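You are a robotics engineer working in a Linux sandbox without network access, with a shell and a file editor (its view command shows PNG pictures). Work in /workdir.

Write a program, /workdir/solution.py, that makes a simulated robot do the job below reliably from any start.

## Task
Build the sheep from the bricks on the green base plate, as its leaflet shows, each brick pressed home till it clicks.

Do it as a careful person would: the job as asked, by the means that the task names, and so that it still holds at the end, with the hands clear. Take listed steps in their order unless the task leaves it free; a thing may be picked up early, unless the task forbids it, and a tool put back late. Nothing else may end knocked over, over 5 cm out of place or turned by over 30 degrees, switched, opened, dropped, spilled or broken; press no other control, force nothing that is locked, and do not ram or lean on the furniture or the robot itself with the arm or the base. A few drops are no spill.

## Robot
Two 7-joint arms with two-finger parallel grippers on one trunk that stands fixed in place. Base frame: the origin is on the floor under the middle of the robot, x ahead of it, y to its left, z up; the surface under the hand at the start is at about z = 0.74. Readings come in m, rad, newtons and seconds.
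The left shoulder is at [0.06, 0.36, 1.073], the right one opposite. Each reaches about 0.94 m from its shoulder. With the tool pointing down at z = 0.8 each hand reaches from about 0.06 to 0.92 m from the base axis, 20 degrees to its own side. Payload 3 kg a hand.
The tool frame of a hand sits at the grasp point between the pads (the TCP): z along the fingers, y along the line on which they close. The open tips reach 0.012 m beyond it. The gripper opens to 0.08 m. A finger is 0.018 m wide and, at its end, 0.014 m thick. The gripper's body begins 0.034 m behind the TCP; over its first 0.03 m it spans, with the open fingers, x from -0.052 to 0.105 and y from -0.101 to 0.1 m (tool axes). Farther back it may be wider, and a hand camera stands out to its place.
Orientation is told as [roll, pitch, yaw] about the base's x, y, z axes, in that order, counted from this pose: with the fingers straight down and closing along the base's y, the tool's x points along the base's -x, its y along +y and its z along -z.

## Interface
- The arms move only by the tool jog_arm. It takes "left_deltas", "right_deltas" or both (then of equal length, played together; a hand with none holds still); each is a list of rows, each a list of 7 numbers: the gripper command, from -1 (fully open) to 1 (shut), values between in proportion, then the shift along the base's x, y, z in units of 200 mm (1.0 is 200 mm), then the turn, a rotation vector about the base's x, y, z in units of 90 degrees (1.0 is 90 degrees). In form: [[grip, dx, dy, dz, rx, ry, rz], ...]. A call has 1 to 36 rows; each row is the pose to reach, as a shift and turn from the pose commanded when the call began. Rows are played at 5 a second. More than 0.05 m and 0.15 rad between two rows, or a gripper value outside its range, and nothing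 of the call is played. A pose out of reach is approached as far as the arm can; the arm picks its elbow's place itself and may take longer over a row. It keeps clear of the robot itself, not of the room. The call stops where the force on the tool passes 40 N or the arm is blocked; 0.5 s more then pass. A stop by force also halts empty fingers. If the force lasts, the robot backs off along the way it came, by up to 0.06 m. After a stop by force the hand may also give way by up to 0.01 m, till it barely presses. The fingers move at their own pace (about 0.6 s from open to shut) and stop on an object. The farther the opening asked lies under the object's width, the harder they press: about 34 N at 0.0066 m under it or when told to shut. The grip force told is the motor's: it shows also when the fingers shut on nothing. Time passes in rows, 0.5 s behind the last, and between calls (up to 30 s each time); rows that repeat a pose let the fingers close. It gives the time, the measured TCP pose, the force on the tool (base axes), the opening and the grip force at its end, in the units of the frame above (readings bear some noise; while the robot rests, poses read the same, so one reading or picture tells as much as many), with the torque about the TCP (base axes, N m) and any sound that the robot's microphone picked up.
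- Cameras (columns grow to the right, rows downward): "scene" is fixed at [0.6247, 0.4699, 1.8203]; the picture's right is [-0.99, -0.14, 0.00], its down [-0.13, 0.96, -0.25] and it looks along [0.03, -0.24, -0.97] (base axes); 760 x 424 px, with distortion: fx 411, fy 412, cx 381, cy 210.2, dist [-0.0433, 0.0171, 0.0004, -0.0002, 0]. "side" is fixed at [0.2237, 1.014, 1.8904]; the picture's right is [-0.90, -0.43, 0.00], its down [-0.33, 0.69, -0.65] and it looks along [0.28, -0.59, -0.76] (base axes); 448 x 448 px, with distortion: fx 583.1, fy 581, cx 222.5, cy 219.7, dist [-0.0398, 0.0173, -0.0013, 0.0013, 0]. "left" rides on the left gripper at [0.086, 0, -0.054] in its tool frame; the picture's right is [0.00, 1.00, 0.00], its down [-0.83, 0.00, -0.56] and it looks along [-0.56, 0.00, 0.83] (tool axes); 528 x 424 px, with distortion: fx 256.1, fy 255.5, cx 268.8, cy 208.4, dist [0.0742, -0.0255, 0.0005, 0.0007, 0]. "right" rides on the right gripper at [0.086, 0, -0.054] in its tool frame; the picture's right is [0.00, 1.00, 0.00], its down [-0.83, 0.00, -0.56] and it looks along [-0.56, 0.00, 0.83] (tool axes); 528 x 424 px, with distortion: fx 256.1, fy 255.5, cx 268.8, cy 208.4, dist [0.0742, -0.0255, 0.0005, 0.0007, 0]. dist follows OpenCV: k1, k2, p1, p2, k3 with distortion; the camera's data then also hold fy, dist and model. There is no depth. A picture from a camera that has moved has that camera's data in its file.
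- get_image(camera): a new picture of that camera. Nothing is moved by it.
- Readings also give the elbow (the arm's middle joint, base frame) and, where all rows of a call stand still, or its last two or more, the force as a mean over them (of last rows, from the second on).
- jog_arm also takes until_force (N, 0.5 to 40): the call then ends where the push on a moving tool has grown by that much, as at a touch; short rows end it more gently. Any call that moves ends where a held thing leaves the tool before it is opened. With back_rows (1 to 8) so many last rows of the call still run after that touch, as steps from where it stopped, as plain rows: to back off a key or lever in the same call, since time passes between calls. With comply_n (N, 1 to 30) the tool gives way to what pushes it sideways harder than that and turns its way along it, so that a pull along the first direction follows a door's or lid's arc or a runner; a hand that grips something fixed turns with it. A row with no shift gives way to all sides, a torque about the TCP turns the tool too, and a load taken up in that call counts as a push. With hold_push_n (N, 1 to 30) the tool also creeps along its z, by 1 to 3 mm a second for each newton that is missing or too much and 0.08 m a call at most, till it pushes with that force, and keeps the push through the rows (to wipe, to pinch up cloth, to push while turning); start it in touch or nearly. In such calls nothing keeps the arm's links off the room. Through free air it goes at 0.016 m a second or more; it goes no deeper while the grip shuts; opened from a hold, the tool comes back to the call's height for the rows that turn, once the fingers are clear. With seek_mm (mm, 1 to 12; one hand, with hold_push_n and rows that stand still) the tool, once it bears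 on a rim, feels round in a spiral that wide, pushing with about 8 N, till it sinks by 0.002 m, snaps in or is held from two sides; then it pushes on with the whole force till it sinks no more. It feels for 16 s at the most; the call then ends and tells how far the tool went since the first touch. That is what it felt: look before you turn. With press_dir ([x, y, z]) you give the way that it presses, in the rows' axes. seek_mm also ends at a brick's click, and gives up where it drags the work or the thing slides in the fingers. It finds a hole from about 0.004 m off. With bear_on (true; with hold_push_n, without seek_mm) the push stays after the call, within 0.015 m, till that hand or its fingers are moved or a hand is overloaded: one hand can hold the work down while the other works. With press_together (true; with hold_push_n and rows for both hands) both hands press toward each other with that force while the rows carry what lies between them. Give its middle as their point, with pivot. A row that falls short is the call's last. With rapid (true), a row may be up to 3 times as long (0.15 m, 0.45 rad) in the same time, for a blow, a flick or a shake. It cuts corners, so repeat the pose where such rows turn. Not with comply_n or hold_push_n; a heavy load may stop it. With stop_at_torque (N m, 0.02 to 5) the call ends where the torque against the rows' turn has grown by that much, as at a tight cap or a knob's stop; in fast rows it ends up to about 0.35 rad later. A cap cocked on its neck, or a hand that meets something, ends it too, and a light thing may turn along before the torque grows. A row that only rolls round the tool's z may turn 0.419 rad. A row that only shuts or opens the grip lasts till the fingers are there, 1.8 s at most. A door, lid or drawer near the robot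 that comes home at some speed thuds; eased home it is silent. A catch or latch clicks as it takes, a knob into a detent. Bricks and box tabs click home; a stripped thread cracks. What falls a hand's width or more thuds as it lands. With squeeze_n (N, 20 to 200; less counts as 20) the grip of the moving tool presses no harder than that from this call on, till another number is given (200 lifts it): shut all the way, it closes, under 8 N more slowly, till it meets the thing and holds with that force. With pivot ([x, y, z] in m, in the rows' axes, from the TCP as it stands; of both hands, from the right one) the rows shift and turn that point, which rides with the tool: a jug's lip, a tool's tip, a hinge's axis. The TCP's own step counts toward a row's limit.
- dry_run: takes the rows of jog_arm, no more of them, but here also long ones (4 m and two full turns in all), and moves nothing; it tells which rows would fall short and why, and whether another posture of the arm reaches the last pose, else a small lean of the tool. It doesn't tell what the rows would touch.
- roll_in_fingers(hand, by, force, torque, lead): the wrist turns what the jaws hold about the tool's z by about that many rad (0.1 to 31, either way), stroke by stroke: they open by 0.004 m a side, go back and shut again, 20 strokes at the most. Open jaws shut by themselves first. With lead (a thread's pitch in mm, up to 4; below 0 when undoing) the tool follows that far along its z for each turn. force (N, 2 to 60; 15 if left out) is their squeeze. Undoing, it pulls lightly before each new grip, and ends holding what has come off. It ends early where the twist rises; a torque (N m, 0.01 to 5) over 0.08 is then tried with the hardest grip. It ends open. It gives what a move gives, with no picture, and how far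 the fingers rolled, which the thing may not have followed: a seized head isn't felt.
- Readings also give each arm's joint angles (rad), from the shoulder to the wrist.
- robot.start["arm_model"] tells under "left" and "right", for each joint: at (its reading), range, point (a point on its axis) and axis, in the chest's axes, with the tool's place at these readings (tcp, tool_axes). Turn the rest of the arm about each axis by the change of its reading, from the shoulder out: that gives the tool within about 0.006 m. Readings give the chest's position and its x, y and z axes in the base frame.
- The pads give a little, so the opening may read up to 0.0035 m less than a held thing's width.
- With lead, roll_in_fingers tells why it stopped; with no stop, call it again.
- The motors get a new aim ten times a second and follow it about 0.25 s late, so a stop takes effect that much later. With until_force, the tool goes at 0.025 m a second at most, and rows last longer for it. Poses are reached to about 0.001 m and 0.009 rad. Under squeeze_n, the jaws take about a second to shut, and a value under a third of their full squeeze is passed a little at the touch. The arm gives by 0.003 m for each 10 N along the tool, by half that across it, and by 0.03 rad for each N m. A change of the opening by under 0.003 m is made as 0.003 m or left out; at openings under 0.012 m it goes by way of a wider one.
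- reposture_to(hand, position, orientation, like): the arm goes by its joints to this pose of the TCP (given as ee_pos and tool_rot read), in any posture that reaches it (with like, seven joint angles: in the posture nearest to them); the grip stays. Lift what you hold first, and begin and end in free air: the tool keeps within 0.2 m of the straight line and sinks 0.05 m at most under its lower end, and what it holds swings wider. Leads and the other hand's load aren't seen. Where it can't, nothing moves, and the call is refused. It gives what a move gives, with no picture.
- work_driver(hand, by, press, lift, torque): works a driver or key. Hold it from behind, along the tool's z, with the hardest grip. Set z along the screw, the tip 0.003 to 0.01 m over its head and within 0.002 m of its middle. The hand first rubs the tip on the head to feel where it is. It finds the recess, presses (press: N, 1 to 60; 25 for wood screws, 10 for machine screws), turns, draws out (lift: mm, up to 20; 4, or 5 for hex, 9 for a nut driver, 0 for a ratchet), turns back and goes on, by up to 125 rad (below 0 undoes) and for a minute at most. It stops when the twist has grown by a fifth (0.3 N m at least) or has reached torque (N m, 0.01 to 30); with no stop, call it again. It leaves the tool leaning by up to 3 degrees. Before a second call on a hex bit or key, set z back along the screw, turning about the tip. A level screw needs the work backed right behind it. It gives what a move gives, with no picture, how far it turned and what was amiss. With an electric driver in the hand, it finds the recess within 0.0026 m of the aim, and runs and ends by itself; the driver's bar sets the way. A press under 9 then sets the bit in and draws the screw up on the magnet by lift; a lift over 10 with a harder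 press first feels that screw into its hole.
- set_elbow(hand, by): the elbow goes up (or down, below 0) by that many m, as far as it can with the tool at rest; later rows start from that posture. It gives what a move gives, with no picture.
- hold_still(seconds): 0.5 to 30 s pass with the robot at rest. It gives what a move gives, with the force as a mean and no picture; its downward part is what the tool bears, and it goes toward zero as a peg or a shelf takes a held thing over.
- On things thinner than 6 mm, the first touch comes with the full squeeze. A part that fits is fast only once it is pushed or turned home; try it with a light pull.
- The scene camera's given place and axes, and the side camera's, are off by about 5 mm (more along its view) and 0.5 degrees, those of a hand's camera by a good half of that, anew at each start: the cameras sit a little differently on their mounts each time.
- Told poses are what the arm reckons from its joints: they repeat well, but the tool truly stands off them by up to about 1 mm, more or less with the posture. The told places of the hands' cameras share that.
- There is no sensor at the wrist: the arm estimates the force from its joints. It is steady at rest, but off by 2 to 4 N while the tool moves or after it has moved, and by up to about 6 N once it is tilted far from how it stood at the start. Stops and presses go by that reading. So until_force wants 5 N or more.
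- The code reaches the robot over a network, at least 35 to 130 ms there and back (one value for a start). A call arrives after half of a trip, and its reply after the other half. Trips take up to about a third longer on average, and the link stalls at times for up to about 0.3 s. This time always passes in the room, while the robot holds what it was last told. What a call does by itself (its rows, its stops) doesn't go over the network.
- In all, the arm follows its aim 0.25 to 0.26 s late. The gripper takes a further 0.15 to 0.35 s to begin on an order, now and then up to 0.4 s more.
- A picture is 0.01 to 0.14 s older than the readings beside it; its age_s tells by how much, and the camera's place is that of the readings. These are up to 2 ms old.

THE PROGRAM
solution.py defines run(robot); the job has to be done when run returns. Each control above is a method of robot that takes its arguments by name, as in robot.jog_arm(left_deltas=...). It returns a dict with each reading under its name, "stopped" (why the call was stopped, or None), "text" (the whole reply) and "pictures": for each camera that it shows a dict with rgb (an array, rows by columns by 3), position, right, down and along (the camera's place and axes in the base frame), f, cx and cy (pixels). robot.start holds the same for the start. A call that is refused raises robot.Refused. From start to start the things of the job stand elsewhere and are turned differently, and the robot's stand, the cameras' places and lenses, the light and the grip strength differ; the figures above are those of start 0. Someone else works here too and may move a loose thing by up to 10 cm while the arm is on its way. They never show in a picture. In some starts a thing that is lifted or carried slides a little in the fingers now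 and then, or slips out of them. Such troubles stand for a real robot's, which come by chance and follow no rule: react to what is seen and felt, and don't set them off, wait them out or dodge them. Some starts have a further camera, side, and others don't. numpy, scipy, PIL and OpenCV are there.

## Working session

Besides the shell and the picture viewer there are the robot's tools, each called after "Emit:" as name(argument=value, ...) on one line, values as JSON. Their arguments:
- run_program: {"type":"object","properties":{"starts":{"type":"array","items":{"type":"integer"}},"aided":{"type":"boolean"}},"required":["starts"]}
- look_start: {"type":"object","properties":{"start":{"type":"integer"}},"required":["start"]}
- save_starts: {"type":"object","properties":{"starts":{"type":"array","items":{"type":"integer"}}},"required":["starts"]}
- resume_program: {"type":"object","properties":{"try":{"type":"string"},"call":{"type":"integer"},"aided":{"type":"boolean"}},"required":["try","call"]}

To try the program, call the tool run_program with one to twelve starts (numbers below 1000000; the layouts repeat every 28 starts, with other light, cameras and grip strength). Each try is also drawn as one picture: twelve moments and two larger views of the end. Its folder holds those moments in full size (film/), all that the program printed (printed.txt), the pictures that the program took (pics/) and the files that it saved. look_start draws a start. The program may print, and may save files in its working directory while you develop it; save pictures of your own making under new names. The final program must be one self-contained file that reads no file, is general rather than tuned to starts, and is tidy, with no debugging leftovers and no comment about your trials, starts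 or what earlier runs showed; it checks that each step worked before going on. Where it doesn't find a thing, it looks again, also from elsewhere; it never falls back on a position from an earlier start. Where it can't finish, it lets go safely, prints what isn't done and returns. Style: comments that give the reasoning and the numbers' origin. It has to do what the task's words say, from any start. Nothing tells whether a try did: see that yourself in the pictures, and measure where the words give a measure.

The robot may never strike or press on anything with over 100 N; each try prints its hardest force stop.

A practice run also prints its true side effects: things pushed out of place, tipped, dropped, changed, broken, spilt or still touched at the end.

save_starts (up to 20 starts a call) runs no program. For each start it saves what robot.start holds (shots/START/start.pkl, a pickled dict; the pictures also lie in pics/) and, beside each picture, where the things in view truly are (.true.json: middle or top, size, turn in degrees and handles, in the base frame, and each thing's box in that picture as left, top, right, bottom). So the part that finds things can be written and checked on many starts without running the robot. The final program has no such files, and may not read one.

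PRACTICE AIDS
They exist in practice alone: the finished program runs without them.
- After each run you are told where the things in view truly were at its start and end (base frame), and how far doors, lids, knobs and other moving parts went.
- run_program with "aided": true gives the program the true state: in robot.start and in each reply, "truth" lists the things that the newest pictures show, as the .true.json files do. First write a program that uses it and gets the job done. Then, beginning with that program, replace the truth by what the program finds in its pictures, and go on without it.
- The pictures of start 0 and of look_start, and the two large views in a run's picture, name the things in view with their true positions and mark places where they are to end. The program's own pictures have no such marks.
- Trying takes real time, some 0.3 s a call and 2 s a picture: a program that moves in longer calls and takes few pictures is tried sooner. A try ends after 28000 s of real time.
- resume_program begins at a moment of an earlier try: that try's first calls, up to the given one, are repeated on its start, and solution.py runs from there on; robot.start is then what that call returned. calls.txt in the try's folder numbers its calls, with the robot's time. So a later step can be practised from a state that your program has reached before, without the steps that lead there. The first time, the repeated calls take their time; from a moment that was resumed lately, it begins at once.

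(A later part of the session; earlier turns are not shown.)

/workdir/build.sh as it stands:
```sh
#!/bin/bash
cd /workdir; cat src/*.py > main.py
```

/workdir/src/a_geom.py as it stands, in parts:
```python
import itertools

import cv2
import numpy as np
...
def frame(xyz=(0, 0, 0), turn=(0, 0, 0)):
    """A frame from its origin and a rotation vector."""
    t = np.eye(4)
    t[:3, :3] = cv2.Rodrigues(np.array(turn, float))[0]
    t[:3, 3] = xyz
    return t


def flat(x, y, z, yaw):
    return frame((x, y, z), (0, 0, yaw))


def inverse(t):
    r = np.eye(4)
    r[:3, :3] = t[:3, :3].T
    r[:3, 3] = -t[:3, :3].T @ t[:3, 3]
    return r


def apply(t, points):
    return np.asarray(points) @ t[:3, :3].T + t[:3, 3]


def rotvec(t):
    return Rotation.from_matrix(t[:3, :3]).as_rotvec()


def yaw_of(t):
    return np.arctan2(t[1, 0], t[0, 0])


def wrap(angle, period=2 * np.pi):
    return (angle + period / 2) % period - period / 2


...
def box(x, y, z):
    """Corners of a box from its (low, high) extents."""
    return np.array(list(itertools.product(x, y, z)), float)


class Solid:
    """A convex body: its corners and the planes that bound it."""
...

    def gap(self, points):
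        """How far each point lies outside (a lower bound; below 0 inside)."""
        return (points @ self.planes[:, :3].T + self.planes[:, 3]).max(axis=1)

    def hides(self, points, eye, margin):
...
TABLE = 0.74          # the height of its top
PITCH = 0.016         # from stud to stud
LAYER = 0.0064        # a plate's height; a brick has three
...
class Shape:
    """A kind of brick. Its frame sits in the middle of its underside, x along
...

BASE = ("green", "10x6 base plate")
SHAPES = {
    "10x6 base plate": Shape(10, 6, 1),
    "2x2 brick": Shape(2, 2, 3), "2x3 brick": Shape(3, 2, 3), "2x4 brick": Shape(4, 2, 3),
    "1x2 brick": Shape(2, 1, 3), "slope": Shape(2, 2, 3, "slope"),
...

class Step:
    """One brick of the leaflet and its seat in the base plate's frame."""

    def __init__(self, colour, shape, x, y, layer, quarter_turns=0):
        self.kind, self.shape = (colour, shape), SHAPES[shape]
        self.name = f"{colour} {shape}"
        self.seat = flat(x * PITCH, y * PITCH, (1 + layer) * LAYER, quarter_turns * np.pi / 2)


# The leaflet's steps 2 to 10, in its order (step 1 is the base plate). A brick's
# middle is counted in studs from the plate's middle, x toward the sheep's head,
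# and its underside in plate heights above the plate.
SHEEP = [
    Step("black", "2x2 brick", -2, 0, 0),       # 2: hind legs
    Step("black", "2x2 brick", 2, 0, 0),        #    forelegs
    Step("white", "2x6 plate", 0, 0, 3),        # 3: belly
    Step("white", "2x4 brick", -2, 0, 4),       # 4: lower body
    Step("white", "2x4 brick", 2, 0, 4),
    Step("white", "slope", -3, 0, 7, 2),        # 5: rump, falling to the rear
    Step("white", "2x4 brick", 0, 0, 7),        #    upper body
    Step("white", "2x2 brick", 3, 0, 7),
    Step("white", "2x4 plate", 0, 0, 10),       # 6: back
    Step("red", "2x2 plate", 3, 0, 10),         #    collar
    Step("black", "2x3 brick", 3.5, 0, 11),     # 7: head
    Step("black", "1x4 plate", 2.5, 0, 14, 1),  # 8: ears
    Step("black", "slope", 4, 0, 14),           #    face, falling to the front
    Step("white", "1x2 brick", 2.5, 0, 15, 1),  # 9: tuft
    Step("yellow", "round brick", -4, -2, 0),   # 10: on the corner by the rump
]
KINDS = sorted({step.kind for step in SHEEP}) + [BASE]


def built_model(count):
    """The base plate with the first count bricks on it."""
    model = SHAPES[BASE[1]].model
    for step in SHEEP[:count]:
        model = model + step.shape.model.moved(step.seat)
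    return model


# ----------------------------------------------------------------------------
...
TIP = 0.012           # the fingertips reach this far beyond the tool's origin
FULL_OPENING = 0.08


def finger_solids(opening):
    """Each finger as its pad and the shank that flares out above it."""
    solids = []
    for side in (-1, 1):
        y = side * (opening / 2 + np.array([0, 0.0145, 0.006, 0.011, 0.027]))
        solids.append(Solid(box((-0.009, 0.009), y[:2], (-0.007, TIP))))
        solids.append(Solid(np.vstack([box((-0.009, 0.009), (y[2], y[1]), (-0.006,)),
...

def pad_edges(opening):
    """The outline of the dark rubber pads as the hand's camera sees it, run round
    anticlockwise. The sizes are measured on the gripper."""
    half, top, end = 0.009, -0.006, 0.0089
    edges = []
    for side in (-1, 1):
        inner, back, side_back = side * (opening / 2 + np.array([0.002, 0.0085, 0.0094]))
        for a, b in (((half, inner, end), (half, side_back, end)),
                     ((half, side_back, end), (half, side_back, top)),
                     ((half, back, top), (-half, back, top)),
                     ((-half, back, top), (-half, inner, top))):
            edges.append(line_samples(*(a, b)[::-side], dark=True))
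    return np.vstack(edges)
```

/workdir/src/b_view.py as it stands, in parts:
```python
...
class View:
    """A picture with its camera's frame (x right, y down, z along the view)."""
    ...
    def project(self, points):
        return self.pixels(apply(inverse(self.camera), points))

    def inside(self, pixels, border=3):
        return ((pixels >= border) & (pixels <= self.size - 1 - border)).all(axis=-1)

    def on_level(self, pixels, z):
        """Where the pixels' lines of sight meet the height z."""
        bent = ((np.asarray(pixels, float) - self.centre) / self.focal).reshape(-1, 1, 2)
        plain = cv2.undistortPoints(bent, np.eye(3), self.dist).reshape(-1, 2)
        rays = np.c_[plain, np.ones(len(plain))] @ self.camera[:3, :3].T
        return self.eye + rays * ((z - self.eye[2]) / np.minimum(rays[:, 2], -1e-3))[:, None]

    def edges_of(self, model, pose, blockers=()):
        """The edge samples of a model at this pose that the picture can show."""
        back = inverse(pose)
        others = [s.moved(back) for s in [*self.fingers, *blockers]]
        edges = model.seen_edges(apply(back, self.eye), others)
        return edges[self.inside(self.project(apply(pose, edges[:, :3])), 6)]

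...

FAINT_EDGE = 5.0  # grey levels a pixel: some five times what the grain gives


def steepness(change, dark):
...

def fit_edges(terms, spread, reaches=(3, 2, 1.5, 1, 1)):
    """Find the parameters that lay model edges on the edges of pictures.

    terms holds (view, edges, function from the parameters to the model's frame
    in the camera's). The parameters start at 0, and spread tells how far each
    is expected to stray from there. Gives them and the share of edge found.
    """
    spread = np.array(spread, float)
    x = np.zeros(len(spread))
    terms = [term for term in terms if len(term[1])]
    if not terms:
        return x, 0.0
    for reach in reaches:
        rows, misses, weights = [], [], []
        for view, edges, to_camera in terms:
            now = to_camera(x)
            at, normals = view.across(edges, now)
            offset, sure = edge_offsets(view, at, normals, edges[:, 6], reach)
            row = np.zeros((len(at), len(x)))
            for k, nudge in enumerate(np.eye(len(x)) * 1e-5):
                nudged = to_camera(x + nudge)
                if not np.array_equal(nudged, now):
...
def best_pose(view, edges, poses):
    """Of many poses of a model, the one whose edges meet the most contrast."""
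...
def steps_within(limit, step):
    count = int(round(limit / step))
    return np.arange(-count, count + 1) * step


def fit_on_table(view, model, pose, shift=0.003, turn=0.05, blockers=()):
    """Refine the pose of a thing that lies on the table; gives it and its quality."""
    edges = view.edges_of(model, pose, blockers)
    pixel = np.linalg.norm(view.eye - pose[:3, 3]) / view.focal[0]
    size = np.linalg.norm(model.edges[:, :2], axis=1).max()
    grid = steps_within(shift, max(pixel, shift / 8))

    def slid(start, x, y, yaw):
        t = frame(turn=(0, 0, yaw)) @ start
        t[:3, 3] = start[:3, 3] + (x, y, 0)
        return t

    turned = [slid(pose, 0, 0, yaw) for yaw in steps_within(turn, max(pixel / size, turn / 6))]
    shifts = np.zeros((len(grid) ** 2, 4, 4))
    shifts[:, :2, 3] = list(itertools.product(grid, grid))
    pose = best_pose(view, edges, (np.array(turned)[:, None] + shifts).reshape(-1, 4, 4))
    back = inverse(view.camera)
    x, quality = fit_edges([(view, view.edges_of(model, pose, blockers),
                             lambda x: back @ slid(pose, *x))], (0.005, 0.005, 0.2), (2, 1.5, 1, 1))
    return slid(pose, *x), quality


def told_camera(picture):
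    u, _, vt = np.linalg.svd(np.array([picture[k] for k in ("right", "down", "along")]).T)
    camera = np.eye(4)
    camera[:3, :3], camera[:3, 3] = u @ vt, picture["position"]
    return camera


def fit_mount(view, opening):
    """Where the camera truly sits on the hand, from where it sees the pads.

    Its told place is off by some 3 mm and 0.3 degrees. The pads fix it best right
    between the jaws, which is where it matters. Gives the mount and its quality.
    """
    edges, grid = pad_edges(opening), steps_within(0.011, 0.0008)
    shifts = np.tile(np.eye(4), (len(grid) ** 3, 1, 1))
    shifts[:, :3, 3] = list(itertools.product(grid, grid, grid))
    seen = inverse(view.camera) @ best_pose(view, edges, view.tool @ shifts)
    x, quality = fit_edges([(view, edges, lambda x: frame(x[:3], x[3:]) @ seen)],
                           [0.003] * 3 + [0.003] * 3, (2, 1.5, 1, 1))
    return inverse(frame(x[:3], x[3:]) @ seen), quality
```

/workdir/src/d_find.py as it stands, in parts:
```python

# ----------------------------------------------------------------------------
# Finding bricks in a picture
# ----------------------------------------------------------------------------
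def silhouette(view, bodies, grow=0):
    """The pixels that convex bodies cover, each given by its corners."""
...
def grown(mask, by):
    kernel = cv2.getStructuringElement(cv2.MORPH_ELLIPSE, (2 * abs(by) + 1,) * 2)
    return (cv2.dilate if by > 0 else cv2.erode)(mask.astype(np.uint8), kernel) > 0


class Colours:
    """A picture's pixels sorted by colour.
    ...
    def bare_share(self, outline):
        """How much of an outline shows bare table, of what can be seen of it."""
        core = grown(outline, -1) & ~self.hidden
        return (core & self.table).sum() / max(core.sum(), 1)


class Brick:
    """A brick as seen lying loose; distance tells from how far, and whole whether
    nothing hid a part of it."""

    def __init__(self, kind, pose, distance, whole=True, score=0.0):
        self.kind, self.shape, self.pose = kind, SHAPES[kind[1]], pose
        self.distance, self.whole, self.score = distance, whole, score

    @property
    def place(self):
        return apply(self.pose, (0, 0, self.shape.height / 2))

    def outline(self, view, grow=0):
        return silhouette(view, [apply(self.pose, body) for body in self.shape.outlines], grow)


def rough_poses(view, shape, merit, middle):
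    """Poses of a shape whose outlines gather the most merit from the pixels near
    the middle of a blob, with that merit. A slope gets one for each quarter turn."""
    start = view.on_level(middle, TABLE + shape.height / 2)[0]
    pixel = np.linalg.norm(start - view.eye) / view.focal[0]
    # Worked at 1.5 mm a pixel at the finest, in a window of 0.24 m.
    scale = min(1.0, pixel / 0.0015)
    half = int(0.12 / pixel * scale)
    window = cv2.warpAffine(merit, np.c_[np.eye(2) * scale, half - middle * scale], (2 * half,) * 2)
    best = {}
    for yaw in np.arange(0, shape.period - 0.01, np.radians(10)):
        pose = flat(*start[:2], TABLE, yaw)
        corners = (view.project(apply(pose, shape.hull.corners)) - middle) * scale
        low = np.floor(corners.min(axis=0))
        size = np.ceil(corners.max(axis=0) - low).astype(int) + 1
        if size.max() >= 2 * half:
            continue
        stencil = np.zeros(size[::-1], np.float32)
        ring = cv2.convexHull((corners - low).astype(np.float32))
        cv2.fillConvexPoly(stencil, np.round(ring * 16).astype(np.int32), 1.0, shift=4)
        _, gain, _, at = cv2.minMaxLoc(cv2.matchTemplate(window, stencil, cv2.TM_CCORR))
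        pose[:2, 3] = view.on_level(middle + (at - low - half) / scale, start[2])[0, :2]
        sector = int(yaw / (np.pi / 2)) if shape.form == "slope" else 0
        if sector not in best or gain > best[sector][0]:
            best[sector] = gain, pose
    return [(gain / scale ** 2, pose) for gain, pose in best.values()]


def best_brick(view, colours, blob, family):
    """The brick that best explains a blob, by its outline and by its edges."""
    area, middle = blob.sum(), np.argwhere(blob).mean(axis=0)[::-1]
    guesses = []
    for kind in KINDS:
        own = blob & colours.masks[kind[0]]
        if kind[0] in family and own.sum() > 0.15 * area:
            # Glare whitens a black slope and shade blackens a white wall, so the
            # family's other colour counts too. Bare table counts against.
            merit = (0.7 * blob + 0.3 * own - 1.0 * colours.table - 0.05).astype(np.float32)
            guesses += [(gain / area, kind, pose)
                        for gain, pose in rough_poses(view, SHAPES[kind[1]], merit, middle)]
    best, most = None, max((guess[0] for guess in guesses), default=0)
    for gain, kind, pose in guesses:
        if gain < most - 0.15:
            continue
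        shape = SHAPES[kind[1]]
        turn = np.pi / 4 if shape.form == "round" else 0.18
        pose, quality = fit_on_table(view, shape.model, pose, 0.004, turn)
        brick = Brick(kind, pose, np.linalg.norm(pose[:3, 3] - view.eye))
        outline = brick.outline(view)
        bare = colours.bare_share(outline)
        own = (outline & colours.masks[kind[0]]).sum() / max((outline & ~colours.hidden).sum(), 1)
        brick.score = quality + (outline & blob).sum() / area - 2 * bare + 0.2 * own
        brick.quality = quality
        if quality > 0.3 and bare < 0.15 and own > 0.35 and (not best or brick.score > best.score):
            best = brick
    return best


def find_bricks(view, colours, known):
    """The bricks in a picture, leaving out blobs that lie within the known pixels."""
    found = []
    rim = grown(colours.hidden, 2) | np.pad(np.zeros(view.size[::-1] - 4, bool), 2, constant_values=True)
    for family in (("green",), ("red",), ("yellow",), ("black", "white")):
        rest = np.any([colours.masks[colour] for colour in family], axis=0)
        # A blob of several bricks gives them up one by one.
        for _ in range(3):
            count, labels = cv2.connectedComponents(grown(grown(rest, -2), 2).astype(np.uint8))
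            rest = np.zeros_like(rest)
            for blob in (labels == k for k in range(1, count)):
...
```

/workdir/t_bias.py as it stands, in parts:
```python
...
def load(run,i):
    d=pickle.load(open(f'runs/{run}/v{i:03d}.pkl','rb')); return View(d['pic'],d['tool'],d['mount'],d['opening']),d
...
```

View /workdir/pics/a.png

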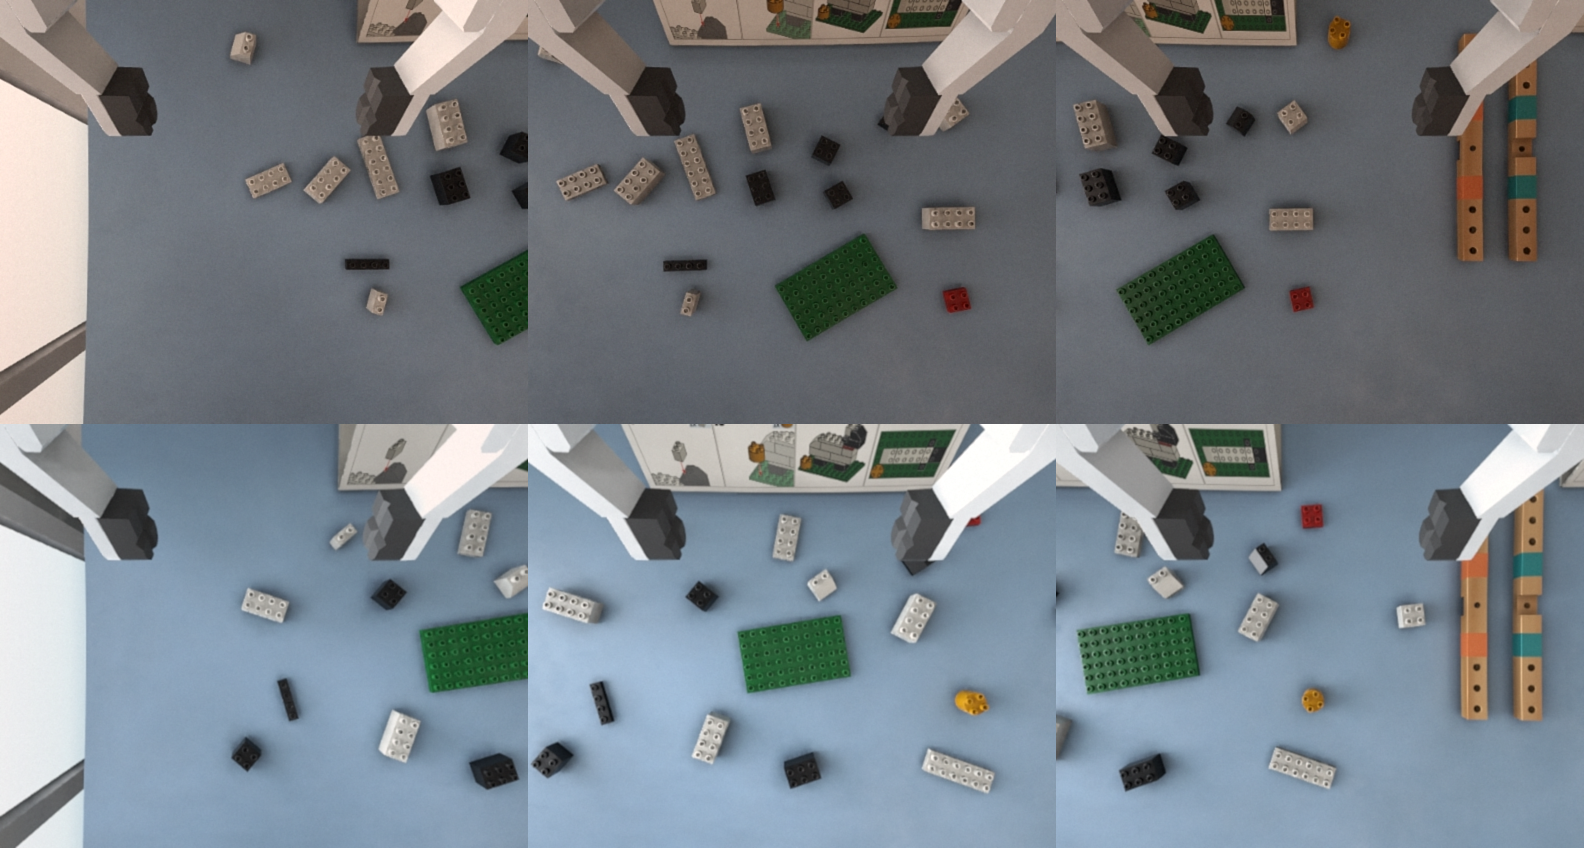

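```bash
cd /workdir
python - <<'E'
s=open('src/a_geom.py').read()
s=s.replace('''    def gap(self, points):
        """How far each point lies outside (a lower bound; below 0 inside)."""
        return (points @ self.planes[:, :3].T + self.planes[:, 3]).max(axis=1)
''','''    def surface(self, spacing):
        """Points spread over its faces."""
        axes = [np.linspace(low, high, int((high - low) / spacing) + 2)
                for low, high in zip(self.corners.min(axis=0), self.corners.max(axis=0))]
        grid = np.stack(np.meshgrid(*axes), axis=-1).reshape(-1, 3)
        outside = (grid @ self.planes[:, :3].T + self.planes[:, 3]).max(axis=1)
        return np.vstack([self.corners, grid[np.abs(outside) < spacing / 3]])

    def lift_needed(self, points, margin):
        """How far the points must rise to pass over the body, grown by margin."""
        low, high = self.corners.min(axis=0) - margin, self.corners.max(axis=0) + margin
        points = points[(points < high).all(axis=1) & (points[:, :2] > low[:2]).all(axis=1)]
        planes = self.planes[self.planes[:, 2] > -0.01]
        within = margin - points @ planes[:, :3].T - planes[:, 3]
        return (within / np.maximum(planes[:, 2], 1e-6)).min(axis=1).max(initial=0.0)
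''')
a=s.index('class Step:'); b=s.index('# ----------------------------------------------------------------------------\n# The hand')
s=s[:a]+'''class Step:
    """One brick of the leaflet and its seat in the base plate's frame. Where it
    goes in beside another, aside is the way that leads off that one."""

    def __init__(self, colour, shape, x, y, layer, quarter_turns=0, aside=(0, 0)):
        self.kind, self.shape = (colour, shape), SHAPES[shape]
        self.name, self.aside = f"{colour} {shape}", np.array([*aside, 0.0])
        self.seat = flat(x * PITCH, y * PITCH, (1 + layer) * LAYER, quarter_turns * np.pi / 2)

    def studs_under(self, studs):
        """Those of the studs that this brick sits on."""
        local = np.abs(apply(inverse(self.seat), studs))
        return studs[(local < [*self.shape.half, 0.001]).all(axis=1)]


# The leaflet's steps 2 to 10, in its order (step 1 is the base plate). A brick's
# middle is counted in studs from the plate's middle, x toward the sheep's head,
# and its underside in plate heights above the plate.
SHEEP = [
    Step("black", "2x2 brick", -2, 0, 0),                      # 2: hind legs
    Step("black", "2x2 brick", 2, 0, 0),                       #    forelegs
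    Step("white", "2x6 plate", 0, 0, 3),                       # 3: belly
    Step("white", "2x4 brick", -2, 0, 4),                      # 4: lower body
    Step("white", "2x4 brick", 2, 0, 4, aside=(1, 0)),
    Step("white", "slope", -3, 0, 7, 2),                       # 5: rump
    Step("white", "2x4 brick", 0, 0, 7, aside=(1, 0)),         #    upper body
    Step("white", "2x2 brick", 3, 0, 7, aside=(1, 0)),
    Step("white", "2x4 plate", 0, 0, 10),                      # 6: back
    Step("red", "2x2 plate", 3, 0, 10, aside=(1, 0)),          #    collar
    Step("black", "2x3 brick", 3.5, 0, 11),                    # 7: head
    Step("black", "1x4 plate", 2.5, 0, 14, 1),                 # 8: ears
    Step("black", "slope", 4, 0, 14, aside=(1, 0)),            #    face
    Step("white", "1x2 brick", 2.5, 0, 15, 1, aside=(-1, 0)),  # 9: tuft
    Step("yellow", "round brick", -4, -2, 0, aside=(0, -1)),   # 10: by the rump
]
KINDS = sorted({step.kind for step in SHEEP})
# BUILT[n] is the base plate with the first n bricks on it.
BUILT = list(itertools.accumulate((step.shape.model.moved(step.seat) for step in SHEEP),
                                  initial=BASE.model))


'''+s[b:]
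s=s.replace('''BASE = ("green", "10x6 base plate")
SHAPES = {
    "10x6 base plate": Shape(10, 6, 1),
''','''BASE = Shape(10, 6, 1)
SHAPES = {
''')
s=s.replace('''FULL_OPENING = 0.08

''','''FULL_OPENING = 0.08
# The gripper's body, the camera, the box opposite it, and the wrist.
HAND_BODY = np.vstack([Solid(box(*extents)).surface(0.01) for extents in (
    ((-0.025, 0.025), (-0.101, 0.101), (-0.115, -0.034)),
    ((0.025, 0.105), (-0.017, 0.017), (-0.095, -0.054)),
    ((-0.052, -0.025), (-0.017, 0.017), (-0.095, -0.054)),
    ((-0.06, 0.06), (-0.06, 0.06), (-0.25, -0.115)))])

''')
s=s.replace('''def pad_edges(opening):''','''@functools.lru_cache(maxsize=64)
def hand_points(opening):
    """Points all over the hand, to test it against what stands on the table."""
    return np.vstack([HAND_BODY, *(finger.surface(0.005) for finger in finger_solids(opening))])


def pad_edges(opening):''')
s=s.replace('import itertools\n','import functools\nimport itertools\n')
open('src/a_geom.py','w').write(s)

s=open('src/b_view.py').read()
a=s.index('def fit_on_table'); b=s.index('def told_camera')
s=s[:a]+'''def slid(pose, x, y, yaw):
    """A pose shifted over the table and turned about its own origin."""
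    moved = frame(turn=(0, 0, yaw)) @ pose
    moved[:3, 3] = pose[:3, 3] + (x, y, 0)
    return moved


def fit_on_table(view, model, pose, shift=0.003, turn=0.05, blockers=()):
    """Refine the pose of a thing that lies on the table; gives it and its quality."""
    pixel = np.linalg.norm(view.eye - pose[:3, 3]) / view.focal[0]
    size = np.linalg.norm(model.edges[:, :2], axis=1).max()
    grid = steps_within(shift, max(pixel, shift / 8))
    turned = [slid(pose, 0, 0, yaw) for yaw in steps_within(turn, max(pixel / size, turn / 6))]
    shifts = np.zeros((len(grid) ** 2, 4, 4))
    shifts[:, :2, 3] = list(itertools.product(grid, grid))
    pose = best_pose(view, view.edges_of(model, pose, blockers),
                     (np.array(turned)[:, None] + shifts).reshape(-1, 4, 4))
    back = inverse(view.camera)
    x, quality = fit_edges([(view, view.edges_of(model, pose, blockers),
                             lambda x: back @ slid(pose, *x))], (0.005, 0.005, 0.2))
    return slid(pose, *x), quality


def fit_in_space(view, model, pose, spread, blockers=()):
    """Refine a pose in all six ways; spread holds three shifts and three turns."""
    seen = inverse(view.camera) @ pose
    x, quality = fit_edges([(view, view.edges_of(model, pose, blockers),
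                             lambda x: seen @ frame(x[:3], x[3:]))], spread)
    return pose @ frame(x[:3], x[3:]), quality


'''+s[b:]
s=s.replace('def fit_edges(terms, spread, reaches=(3, 2, 1.5, 1, 1)):','def fit_edges(terms, spread):')
s=s.replace('    for reach in reaches:\n','    for reach in (2, 1.5, 1, 1):\n')
s=s.replace('''                           [0.003] * 3 + [0.003] * 3, (2, 1.5, 1, 1))
    return inverse(frame(x[:3], x[3:]) @ seen), quality
''','''                           [0.003] * 6)
    return inverse(frame(x[:3], x[3:]) @ seen), quality


def level_mount(view, opening, plate):
    """A better mount from the pads and the bare base plate together. The plate is
    wide and lies at a known height, so it tells the distance that the pads can't."""
    seen, lying = inverse(view.camera) @ view.tool, inverse(view.tool)
    x, _ = fit_edges([(view, pad_edges(opening), lambda x: seen @ frame(x[:3], x[3:6])),
                      (view, view.edges_of(BASE.model, plate),
                       lambda x: seen @ frame(x[:3], x[3:6]) @ lying @ slid(plate, *x[6:]))],
                     [0.003] * 6 + [0.005, 0.005, 0.1])
    return inverse(seen @ frame(x[:3], x[3:6]))
''')
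open('src/b_view.py','w').write(s)
E
cat > src/c_hand.py <<'E'


# ----------------------------------------------------------------------------
# Moving a hand. Its pose is (x, y, z, yaw, tilt): the jaws always stay level,
# and a tilt above 0 swings the camera up, so that it looks more steeply down.
# ----------------------------------------------------------------------------

UP = np.array([0, 0, 1.0, 0, 0])


class Snag(Exception):
    """Something went otherwise than planned, so the step must be begun afresh."""


def tool_frame(pose):
    return flat(*pose[:4]) @ frame(turn=(0, pose[4], 0)) @ np.diag([-1.0, 1, -1, 1])


def pose_of(tool):
    yaw = np.arctan2(-tool[0, 1], tool[1, 1])
    forward = tool[0, 2] * np.cos(yaw) + tool[1, 2] * np.sin(yaw)
    return np.array([*tool[:3, 3], yaw, np.arctan2(-forward, -tool[2, 2])])


def pose_bringing(held, target):
    """The hand's pose that brings a brick, held thus in the tool's frame, to the target."""
    pose = pose_of(target @ inverse(held))
    pose[:3] += target[:3, 3] - (tool_frame(pose) @ held)[:3, 3]
    return pose


def between(start, goal, count):
    """Even steps from start to goal, without the start."""
    return np.linspace(start, goal, int(np.ceil(max(count, 1))) + 1)[1:]


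class Hand:
    """One arm with its gripper and camera. While it holds a brick, load is that
    brick's step and held its pose in the tool's frame."""

    def __init__(self, robot, side):
        self.robot, self.side = robot, side
        model = robot.start["arm_model"][side]
        self.shoulder = np.add(model["point"][0], robot.start["chest position"])
        # The last joint turns 164 degrees either way from this yaw (counted from
        # the direction in which the arm points).
        self.middle_yaw = np.mean(model["range"][6])
        self.sounds, self.load, self.held = [], None, None
        self.note(robot.start)
        self.aim, self.asked_opening = self.pose, self.opening
        self.mount = inverse(self.tool) @ told_camera(robot.start["pictures"][side])
        self.calibrated = False

    def note(self, reply):
        turn = Rotation.from_euler("xyz", reply[f"{self.side}_tool_rot"]).as_rotvec()
        self.tool = frame(reply[f"{self.side}_ee_pos"], turn) @ tool_frame(np.zeros(5))
        self.pose = self.unwound(pose_of(self.tool))
        self.opening = reply[f"{self.side}_opening"]
        self.force = np.array(reply[f"{self.side}_contact_force"])
        self.sounds += re.findall("click|pop", str(reply.get("heard", "")))

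    def polar(self, pose):
        """A pose as (radius, bearing, z, twist, tilt) about the shoulder; the twist
        tells how far the wrist stands from the middle of its range."""
        x, y = pose[:2] - self.shoulder[:2]
        bearing = np.arctan2(y, x)
        return np.array([np.hypot(x, y), bearing, pose[2],
                         wrap(pose[3] - bearing - self.middle_yaw), pose[4]])

    def from_polar(self, polar):
        radius, bearing, z, twist, tilt = polar
        x, y = self.shoulder[:2] + radius * np.array([np.cos(bearing), np.sin(bearing)])
        return np.array([x, y, z, bearing + self.middle_yaw + twist, tilt])

    def unwound(self, pose):
        """The same pose with its yaw counted as the wrist must turn to get there."""
        return self.from_polar(self.polar(pose))

    def reaches(self, pose, spare=0.0):
        """Whether the arm can take a pose. By its model the wrist's joint lies 0.207 m
        behind the tool and 0.088 m aside, and gets 0.2 to 0.719 m from the shoulder."""
        axis = tool_frame(pose)[:3, 2]
        back = self.shoulder - (pose[:3] - 0.207 * axis)
        aside = back - axis * (back @ axis)
        stretch = np.linalg.norm(back - 0.088 * aside / np.linalg.norm(aside))
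        return 0.215 + spare < stretch < 0.712 - spare and abs(self.polar(pose)[3]) < 2.6 - 5 * spare

    def play(self, poses, **options):
        """Run through poses and come to rest at the last; raises Snag if stopped."""
        grip = float(np.clip(1 - 2 * self.asked_opening / FULL_OPENING, -1, 1))
        # 16 rows turn by less than half a turn, so their rotation vectors never wrap.
        for first in range(0, len(poses), 16):
            part, back = poses[first:first + 16], inverse(self.commanded)
            # The interface counts in units of 0.2 m and 90 degrees.
            rows = [[grip, *(pose[:3] - self.commanded[:3, 3]) / 0.2,
                     *rotvec(tool_frame(pose) @ back) / (np.pi / 2)] for pose in [*part, part[-1]]]
            reply = self.robot.jog_arm(**{f"{self.side}_deltas": rows}, **options)
            self.note(reply)
            trouble = reply["stopped"] or next((key for key in reply if "out of reach" in key), None)
            self.aim = self.pose if trouble else part[-1]
            self.commanded = self.tool if trouble else tool_frame(self.aim)
            if trouble:
                raise Snag(f"the {self.side} arm stopped: {trouble}")

    def move(self, goal, stride=0.04, **options):
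        """Go straight to a pose."""
        way = self.unwound(goal) - self.aim
        count = max(np.linalg.norm(way[:3]) / stride, np.linalg.norm(way[3:]) / 0.12)
        self.play(between(self.aim, self.aim + way, count), **options)

    def creep(self, goal, **options):
        """A short, exact move. Friction holds the arm up to 0.6 mm off its aim, and
        by much the same while it keeps going one way, so that is allowed for."""
        self.move(self.unwound(goal) + self.aim - self.pose, 0.004, **options)

    def set_opening(self, opening):
        self.asked_opening = opening
        self.play([self.aim] * 3)

    def look(self):
        picture = self.robot.get_image(camera=self.side)["pictures"][self.side]
        if not self.calibrated and self.opening > FULL_OPENING - 0.002:
            mount, quality = fit_mount(View(picture, self.tool, self.mount, self.opening), self.opening)
            if quality > 0.6:
                self.mount, self.calibrated = mount, True
        return View(picture, self.tool, self.mount, self.opening)

    def points(self):
        """Points all over the hand and what it holds, in the tool's frame."""
        points = hand_points(round(max(self.opening, self.asked_opening), 3))
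        if self.load:
            points = np.vstack([points, apply(self.held, self.load.shape.hull.surface(0.006))])
        return points
E
python - <<'E'
s=open('/workdir/src/c_hand.py').read()
s=s.replace("self.aim, self.asked_opening = self.pose, self.opening","self.aim, self.commanded, self.asked_opening = self.pose, self.tool, self.opening")
open('/workdir/src/c_hand.py','w').write(s)
s=open('/workdir/src/a_geom.py').read()
s=s.replace("import itertools\n","import itertools\nimport re\n")
open('/workdir/src/a_geom.py','w').write(s)

s=open('/workdir/src/d_find.py').read()
s=s.replace('''    # Worked at 1.5 mm a pixel at the finest, in a window of 0.24 m.
    scale = min(1.0, pixel / 0.0015)
    half = int(0.12 / pixel * scale)
''','''    # Worked at 1.5 mm a pixel at the finest.
    scale = min(1.0, pixel / 0.0015)
    half = int((np.linalg.norm(shape.half) + 0.08) / pixel * scale)
''')
a=s.index('class Brick:'); b=s.index('def rough_poses')
s=s[:a]+'''class Brick:
    """A brick as seen lying loose. Its distance tells from how far it was seen
    whole, and its misses how often it failed to show up or to be picked up."""

    def __init__(self, kind, pose, distance=np.inf):
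        self.kind, self.shape, self.pose = kind, SHAPES[kind[1]], pose
        self.distance, self.misses = distance, 0
        self.place, self.hull = pose[:3, 3], self.shape.hull.moved(pose)

    def outline(self, view, grow=0):
        return silhouette(view, [apply(self.pose, body) for body in self.shape.outlines], grow)

    def overlaps(self, other):
        return any((np.abs(apply(inverse(a.pose), b.place)[:2]) < a.shape.half + 0.004).all()
                   for a, b in ((self, other), (other, self)))


def middle_of(blob):
    return np.argwhere(blob).mean(axis=0)[::-1]


'''+s[b:]
a=s.index('def best_brick')
s=s[:a]+'''def best_brick(view, colours, blob, family):
    """The brick that best explains a blob, by its outline and by its edges."""
    area, guesses = blob.sum(), []
    for kind in KINDS:
        own = blob & colours.masks[kind[0]]
        if kind[0] in family and own.sum() > 0.15 * area:
            # Glare whitens a black slope and shade blackens a white wall, so the
            # family's other colour counts too. Bare table counts against.
            merit = (0.7 * blob + 0.3 * own - 1.0 * colours.table - 0.05).astype(np.float32)
            guesses += [(gain / area, kind, pose)
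                        for gain, pose in rough_poses(view, SHAPES[kind[1]], merit, middle_of(blob))]
    best, best_score, most = None, 0, max((guess[0] for guess in guesses), default=0)
    for gain, kind, pose in guesses:
        if gain < most - 0.15:
            continue
        shape = SHAPES[kind[1]]
        turn = np.pi / 4 if shape.form == "round" else 0.18
        pose, quality = fit_on_table(view, shape.model, pose, 0.004, turn)
        brick = Brick(kind, pose, np.linalg.norm(pose[:3, 3] - view.eye))
        outline = brick.outline(view)
        bare = colours.bare_share(outline)
        own = (outline & colours.masks[kind[0]]).sum() / max((outline & ~colours.hidden).sum(), 1)
        score = quality + (outline & blob).sum() / area - 2 * bare + 0.2 * own
        brick.quality, brick.score = quality, score  #DEV
        if quality > GOOD_FIT and bare < 0.15 and own > 0.35 and score > best_score:
            best, best_score = brick, score
    return best


def find_bricks(view, colours, known):
    """The bricks in a picture, leaving out blobs that lie within the known pixels."""
    found = []
    rim = grown(colours.hidden, 2) | np.pad(np.zeros(view.size[::-1] - 4, bool), 2, constant_values=True)
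    for family in (("red",), ("yellow",), ("black", "white")):
        rest = np.any([colours.masks[colour] for colour in family], axis=0)
        # A blob of several bricks gives them up one by one.
        for _ in range(3):
            count, labels = cv2.connectedComponents(grown(grown(rest, -2), 2).astype(np.uint8))
            rest = np.zeros_like(rest)
            for blob in (labels == k for k in range(1, count)):
                distance = np.linalg.norm(view.on_level(middle_of(blob), TABLE)[0] - view.eye)
                area = (blob & ~known).sum() * (distance / view.focal[0]) ** 2
                # The smallest brick shows 5 square cm, and a few together 150.
                if distance > 0.7 or not 0.00025 < area < 0.015:
                    continue
                brick = best_brick(view, colours, blob, family)
                if brick:
                    if (brick.outline(view, 2) & rim).any():
                        brick.distance = np.inf
                    found.append(brick)
                    rest |= blob & ~brick.outline(view, 2)
    return found


def find_plate(view, colours, model, yaw):
    """The pose of the base plate with what is built on it, or None. Of the two ways
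    round that it can be taken, the one nearer to the given yaw is."""
    green = grown(grown(colours.masks["green"], -2), 2)
    merit = (green - 1.0 * colours.table - 0.05).astype(np.float32)
    count, labels = cv2.connectedComponents(grown(green, 12).astype(np.uint8))
    best, best_quality = None, GOOD_FIT
    for blob in (green & (labels == k) for k in range(1, count)):
        for _, pose in rough_poses(view, BASE, merit, middle_of(blob)) if blob.sum() > 800 else ():
            pose = slid(pose, 0, 0, yaw + wrap(yaw_of(pose) - yaw, np.pi) - yaw_of(pose))
            pose, quality = fit_on_table(view, model, pose, 0.006, 0.1)
            # Its studs also match a row off, so its outline must be right as well.
            corners = apply(pose, BASE.hull.corners)
            outline = silhouette(view, [corners])
            if (quality > best_quality and view.inside(view.project(corners)).all()
                    and colours.bare_share(outline) < 0.04 and (blob & outline).sum() > 0.96 * blob.sum()):
                best, best_quality = pose, quality
    return best
'''
open('/workdir/src/d_find.py','w').write(s)
s=open('/workdir/src/b_view.py').read()
s=s.replace('''FAINT_EDGE = 5.0  # grey levels a pixel: some five times what the grain gives
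''','''FAINT_EDGE = 5.0  # grey levels a pixel: some five times what the grain gives
GOOD_FIT = 0.42   # the share of a model's edges that must be found; the right thing gives 0.5 to 0.8
''')
open('/workdir/src/b_view.py','w').write(s)
E
cat > src/e_table.py <<'E'


# ----------------------------------------------------------------------------
# What is known of the table
# ----------------------------------------------------------------------------

CELL = 0.005
MAP_CORNER, MAP_SIZE = np.array([0.1, -0.9]), np.array([220, 420])
MAP_SPOTS = np.dstack([*(np.indices(MAP_SIZE) * CELL + MAP_CORNER[:, None, None]),
                       np.full(MAP_SIZE, TABLE)])


def cells_of(points):
    index = np.clip(np.round((points[..., :2] - MAP_CORNER) / CELL), 0, MAP_SIZE - 1).astype(int)
    return index[..., 0], index[..., 1]


class Obstacles:
    """Bodies and a map of heights that the hand must stay above."""

    def __init__(self, solids, heights):
        self.solids, self.heights = solids, heights

    def lift_needed(self, points, margin):
        """How far the points must rise to be clear; 0 if they are."""
        return max(0.0, (self.heights[cells_of(points)] - points[:, 2]).max(),
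                   *(solid.lift_needed(points, margin) for solid in self.solids))


class Table:
    """The loose bricks, the base plate with the count of bricks built on it, and
    a map of where nothing else stands."""

    def __init__(self):
        self.bricks, self.plate, self.built = [], None, 0
        # The sheep is built with its head to the robot's right, as near as may be,
        # which leaves the yellow brick's seat on the near side.
        self.heading = -np.pi / 2
        self.clear = np.zeros(MAP_SIZE, bool)
        self.heights = np.full(MAP_SIZE, TABLE)

    def sheep(self, count):
        """The bodies of the plate and of the first count bricks on it."""
        if self.plate is None:
            return []
        return [BASE.hull.moved(self.plate),
                *(step.shape.hull.moved(self.plate @ step.seat) for step in SHEEP[:count])]

    def obstacles(self, built=None, bricks=None):
        """What stands on the table, or will with so much built and these bricks loose."""
        loose = [brick.hull for brick in (self.bricks if bricks is None else bricks)]
        return Obstacles(self.sheep(self.built if built is None else built) + loose, self.heights)

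    def colours(self, view, solids):
        """A picture's colours, without the pixels of the fingers and of these bodies."""
        hidden = silhouette(view, [solid.corners for solid in view.fingers + solids], 4)
        pixels = np.indices(view.size[::-1] // 4)[::-1].reshape(2, -1).T * 4
        spots = view.on_level(pixels, TABLE)
        # Till more is known, the stretch right before the robot is taken for table.
        likely = self.clear[cells_of(spots)] | (np.abs(spots[:, :2] - (0.52, 0.2)) < (0.2, 0.45)).all(axis=1)
        likely = cv2.resize(likely.reshape(view.size[::-1] // 4).astype(np.uint8), tuple(view.size)) > 0
        things = silhouette(view, [solid.corners for solid in self.obstacles().solids])
        return Colours(view, hidden, likely & ~things)

    def seek_plate(self, view, held=()):
        """Look for the plate anywhere in a picture; tells whether it was found."""
        plate = find_plate(view, self.colours(view, list(held)), BUILT[self.built], self.heading)
        if plate is not None:
            self.plate, self.heading = plate, yaw_of(plate)
        return plate is not None

    def absorb(self, view):
        """Bring all up to date with a picture taken by an empty hand."""
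        colours = self.colours(view, self.sheep(self.built)[1:])
        if self.plate is None or colours.bare_share(silhouette(view, [self.sheep(0)[0].corners])) > 0.15:
            if self.seek_plate(view):
                colours = self.colours(view, self.sheep(self.built)[1:])
        known = silhouette(view, [solid.corners for solid in self.sheep(self.built)], 2)
        self.bricks = [brick for brick in self.bricks if colours.bare_share(brick.outline(view)) < 0.3]
        for brick in self.bricks:
            if brick.distance < 0.8 * np.linalg.norm(brick.place - view.eye):
                known |= brick.outline(view, 3)
        for new in find_bricks(view, colours, known):
            rivals = [old for old in self.bricks if old.overlaps(new)]
            if all(new.distance < 1.25 * old.distance for old in rivals):
                new.misses = max((old.misses for old in rivals if old.kind == new.kind), default=0)
                self.bricks = [old for old in self.bricks if old not in rivals] + [new]
        self.map(view, colours)

    def map(self, view, colours):
        """Mark bare table as clear, and also the ground under what is known in full."""
        free = grown(colours.table, -1) | silhouette(
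            view, [solid.corners for solid in self.obstacles(built=0).solids], 3)
        local = apply(inverse(view.camera), MAP_SPOTS)
        pixels = view.pixels(local)
        seen = view.inside(pixels) & (local[..., 2] > 0) & (np.linalg.norm(local, axis=-1) < 0.7)
        column, row = np.round(pixels[seen]).astype(int).T
        self.clear[seen] |= free[row, column]
        # Whatever else lies about is low. But a thing wider than 0.2 m at the back is a
        # card or the wall; a card leans back by 30 degrees, so 60 degrees of slope cover it.
        taken = grown(grown(~self.clear, -1), 1)
        at_back = taken & np.maximum.accumulate(self.clear, axis=0) & (MAP_SPOTS[..., 0] > 0.6)
        wide = cv2.blur(at_back.astype(np.float32), (41, 7)) > 0.9
        wide = at_back & (cv2.dilate(wide.astype(np.uint8), np.ones((7, 41))) > 0)
        depth = np.cumsum(np.maximum.accumulate(wide, axis=0), axis=0) * CELL
        tall = cv2.dilate(np.minimum(depth * np.tan(np.radians(62)), 0.28), np.ones((3, 9)))
        self.heights = TABLE + np.maximum(0.04 * grown(taken, 1), tall)

    def free_spots(self):
        """Spots for laying a brick down, and the room round each."""
        taken = (self.heights > TABLE).astype(np.uint8)
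        for solid in self.obstacles(built=0).solids:
            cv2.fillConvexPoly(taken, cv2.convexHull(np.int32(cells_of(solid.corners))[::-1].T.copy()), 1)
        room = cv2.distanceTransform(1 - taken, cv2.DIST_L2, 5) * CELL
        return MAP_SPOTS[::4, ::4].reshape(-1, 3), room[::4, ::4].ravel()
E
cat > src/f_plan.py <<'E'


# ----------------------------------------------------------------------------
# Choosing grasps, places and ways
# ----------------------------------------------------------------------------

HOVER = 0.05        # a brick is looked at from this far above its grasp
JAW_ROOM = 0.008    # the jaws open this much wider than a brick
MARGINS = (0.008, 0.0015)  # the room wished for round the hand, and the least that will do


def grip_height(shape, tilt):
    """How high the tool stands over a brick's underside. The tips stay 0.9 mm above
    it on a plate, and on a brick high enough to clear the studs beside its seat."""
    tips = 0.0009 if shape.height < 2 * LAYER else 0.0065
    return tips + TIP * np.cos(tilt) + 0.009 * abs(np.sin(tilt))


def jaw_width(shape, held):
    """The width of a brick between the jaws, as held in the tool's frame."""
    return 2 * shape.half[np.abs(held[1, :2]).argmax()]


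class Grasp:
    """A hand's pose round a brick, and how the brick will be held once the jaws shut."""

    def __init__(self, hand, brick, pose, held):
        self.hand, self.brick, self.pose, self.held = hand, brick, hand.unwound(pose), held
        self.width = jaw_width(brick.shape, held)
        across = np.ptp(brick.hull.corners @ tool_frame(pose)[:3, 1])
        self.opening = round(min(across + JAW_ROOM, FULL_OPENING), 3)
        self.fits = across < self.opening - 0.005

    def possible(self, obstacles, margin, spare=0.0):
        """Whether the hand gets there, and can see the brick from above first."""
        hover = self.pose + HOVER * UP
        if not (self.fits and self.hand.reaches(self.pose, spare) and self.hand.reaches(hover, spare)):
            return False
        tool = tool_frame(self.pose)
        hand = apply(tool, hand_points(self.opening))
        # Jaws that shut askew swing the brick round, which needs room as well.
        swung = apply(tool @ self.held, self.brick.shape.hull.surface(0.008)) + (0, 0, 0.001)
        eye = (tool_frame(hover) @ self.hand.mount)[:3, 3]
        sight = between(self.brick.place + (0, 0, 0.035), eye, 12)
        above = apply(tool_frame(hover), hand_points(FULL_OPENING))
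        return not (self.brick.hull.lift_needed(apply(tool, HAND_BODY), 0.002)
                    or obstacles.lift_needed(np.vstack([hand, swung, sight, above]), margin))


def seating_grips(step):
    """Ways to hold a brick, as poses of the hand in the plate's frame with it seated.

    The jaws shut across the sheep, where nothing is in their way, and right over
    the studs that take the push, so that it doesn't twist the brick.
    """
    x, y, z = step.studs_under(BUILT[SHEEP.index(step)].studs).mean(axis=0)
    if step.shape.form == "round":
        # Its seat is close under the sheep's flank, so the hand must lean away.
        return [np.array([x, y, z + grip_height(step.shape, tilt), yaw, tilt])
                for yaw, tilt in np.radians([(45, -18), (70, -22), (90, -25)])]
    if step.aside.any() and step.shape.half.min() < 0.009:
        # The fingers are wider than this brick, and must stay off its neighbour.
        x += 0.003 * step.aside[0]
    return [np.array([x, y, z + grip_height(step.shape, 0), yaw, 0]) for yaw in (0, np.pi)]


def direct_grasps(hand, table, brick, step):
    """Grasps from which a brick can go straight onto its seat, the handiest first."""
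    grasps, sheep = [], table.obstacles(SHEEP.index(step), [])
    for grip in seating_grips(step):
        tool, held = table.plate @ tool_frame(grip), inverse(tool_frame(grip)) @ step.seat
        opened = hand_points(round(jaw_width(step.shape, held) + JAW_ROOM, 3))
        if hand.reaches(pose_of(tool)) and not sheep.lift_needed(apply(tool, opened), MARGINS[1]):
            for turn in np.arange(0, 2 * np.pi - 0.1, step.shape.period):
                pose = pose_of(slid(brick.pose, 0, 0, turn) @ inverse(held))
                twists = [hand.polar(each)[3] for each in (hand.pose, pose, pose_of(tool))]
                effort = np.abs(np.diff(twists)).sum() + 20 * abs(grip[4])
                grasps.append((effort, Grasp(hand, brick, pose, held)))
    return [grasp for _, grasp in sorted(grasps, key=lambda pair: pair[0])]


def fetching_grasps(hand, brick):
    """Any grasps that will do to move a brick, the plainest first. A tilt gains reach,
    and so do a grip on the near end and jaws set askew, in line with the arm."""
    shape, grasps = brick.shape, []
    for quarter, tilt, askew, along in itertools.product(
            range(4), np.radians([0, 15, 25, 35, 45]), np.radians([0, 12, -12, 25, -25]), (0, -1, 1)):
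        turn = quarter * np.pi / 2
        offset = along * max(shape.half[quarter % 2] - 0.012, 0)
        grip = flat(0, 0, 0, turn) @ tool_frame([offset, 0, grip_height(shape, tilt), 0, tilt])
        pose = pose_of(brick.pose @ grip) + (0, 0, 0, askew, 0)
        if hand.reaches(pose):
            # A slope's sloping face would squeeze out of the jaws.
            if shape.form != "slope" or quarter % 2 == 0:
                effort = (tilt + 2 * abs(askew) + 10 * abs(offset)
                          + 0.05 * abs(hand.polar(pose)[3] - hand.polar(hand.pose)[3]))
                grasps.append((effort, Grasp(hand, brick, pose, inverse(grip))))
    return [grasp for _, grasp in sorted(grasps, key=lambda pair: pair[0])]


def first_possible(grasps, obstacles):
    """The first of the grasps that has room to spare, else the first that just fits."""
    return next((grasp for margin in MARGINS for grasp in grasps if grasp.possible(obstacles, margin)), None)


def resting_place(hand, builder, table):
    """Where the hand can lay its brick down, so that the builder can take it from there."""
    step, obstacles = hand.load, table.obstacles()
    later = table.obstacles(last_step_of(step.kind, table.built, SHEEP.index(step)))
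    opened = hand_points(round(jaw_width(step.shape, hand.held) + 2 * JAW_ROOM, 3))
    spots, room = table.free_spots()
    room = room - np.linalg.norm(step.shape.half)
    effort = np.linalg.norm(spots - hand.pose[:3], axis=1) - 5 * np.minimum(room, 0.04)
    yaw = yaw_of(hand.tool @ hand.held)
    for index in np.argsort(effort):
        if room[index] > 0.015:
            for turn in np.radians([0, 30, -30, 60, -60, 90, -90]):
                place = flat(*spots[index], yaw + turn)
                pose = pose_bringing(hand.held, place)
                if (hand.reaches(pose, 0.03) and hand.reaches(pose + HOVER * UP, 0.03)
                        and builder.reaches(np.array([*pose[:3], builder.from_polar(
                            builder.polar(pose) * (1, 1, 1, 0, 0))[3], 0]), 0.02)
                        and not obstacles.lift_needed(apply(tool_frame(pose + 0.0005 * UP), opened), MARGINS[0])
                        and any(grasp.possible(later, MARGINS[0], 0.02) for grasp in
                                direct_grasps(builder, table, Brick(step.kind, place), step))):
                    return place
    return None


def vantage(hand, table, spot, distance):
    """A pose from which the hand's camera looks down on a spot, or as nearly as it can."""
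    obstacles, (_, bearing, _, twist, _) = table.obstacles(), hand.polar(np.array([*spot, 0, 0]))
    outward = np.array([np.cos(bearing), np.sin(bearing), 0])
    yaws = sorted(bearing + np.arange(4) * np.pi / 2,
                  key=lambda yaw: abs(hand.polar(np.array([*spot, yaw, 0]))[3] - hand.polar(hand.pose)[3]))
    for short, farther, yaw in itertools.product((0, 0.05, -0.05, 0.1, 0.15, 0.2, 0.3), (1, 1.3, 1.6), yaws):
        pose = np.array([0, 0, 0, yaw, np.radians(25)])
        camera = tool_frame(pose) @ hand.mount
        pose[:3] = spot - short * outward - camera[:3, 3] - distance * farther * camera[:3, 2]
        if hand.reaches(pose, 0.015) and not obstacles.lift_needed(apply(tool_frame(pose), hand.points()), 0.02):
            return pose
    raise Snag("there is no place to look from")


def route(hand, table, goal):
    """Poses over everything from above the hand to above the goal. The arm draws in,
    swings round its shoulder and reaches out again, which keeps it within its range
    and off the cards at the back. Gives the way that stays lowest."""
    obstacles, points = table.obstacles(), hand.points()
    ends = np.array([hand.polar(hand.aim), hand.polar(goal)])
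    inner, best = ends[ends[:, 0].argmin()], None
    for radius in [inner[0], *(r for r in (0.7, 0.6, 0.5, 0.4) if r < inner[0])]:
        corners = np.array([ends[0], *([radius, end[1], ends[:, 2].max(), end[3], inner[4]] for end in ends), ends[1]])
        way = [corners[0]]
        for a, b in zip(corners, corners[1:]):
            r, bearing, z, twist, tilt = np.abs(b - a)
            count = max(np.linalg.norm([r, bearing * radius, z]) / 0.04, np.hypot(bearing + twist, tilt) / 0.12)
            way += list(between(a, b, count)) if count > 0.01 else []
        way = np.array([hand.from_polar(polar) for polar in way[:-1] + [ends[1]]])
        lowest = []
        for pose in way:
            placed = apply(tool_frame(pose), points)
            # 35 mm clear a loose brick, also one that hasn't been seen.
            lift = max(obstacles.lift_needed(placed, 0.012), TABLE + 0.035 - placed[:, 2].min())
            lowest.append(pose[2] + lift if lift > 0 else 0)
        way[:, 2] = np.maximum(way[:, 2], max(lowest))
        if all(hand.reaches(pose, -0.005) for pose in way[1:-1]) and (not best or max(lowest) < best[0] - 0.03):
            best = max(lowest), way
            if best[0] < ends[:, 2].max() + 0.03:
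                break
    if not best:
        raise Snag("there is no way to get there")
    return best[1]
E
```

```text
(no output)
```

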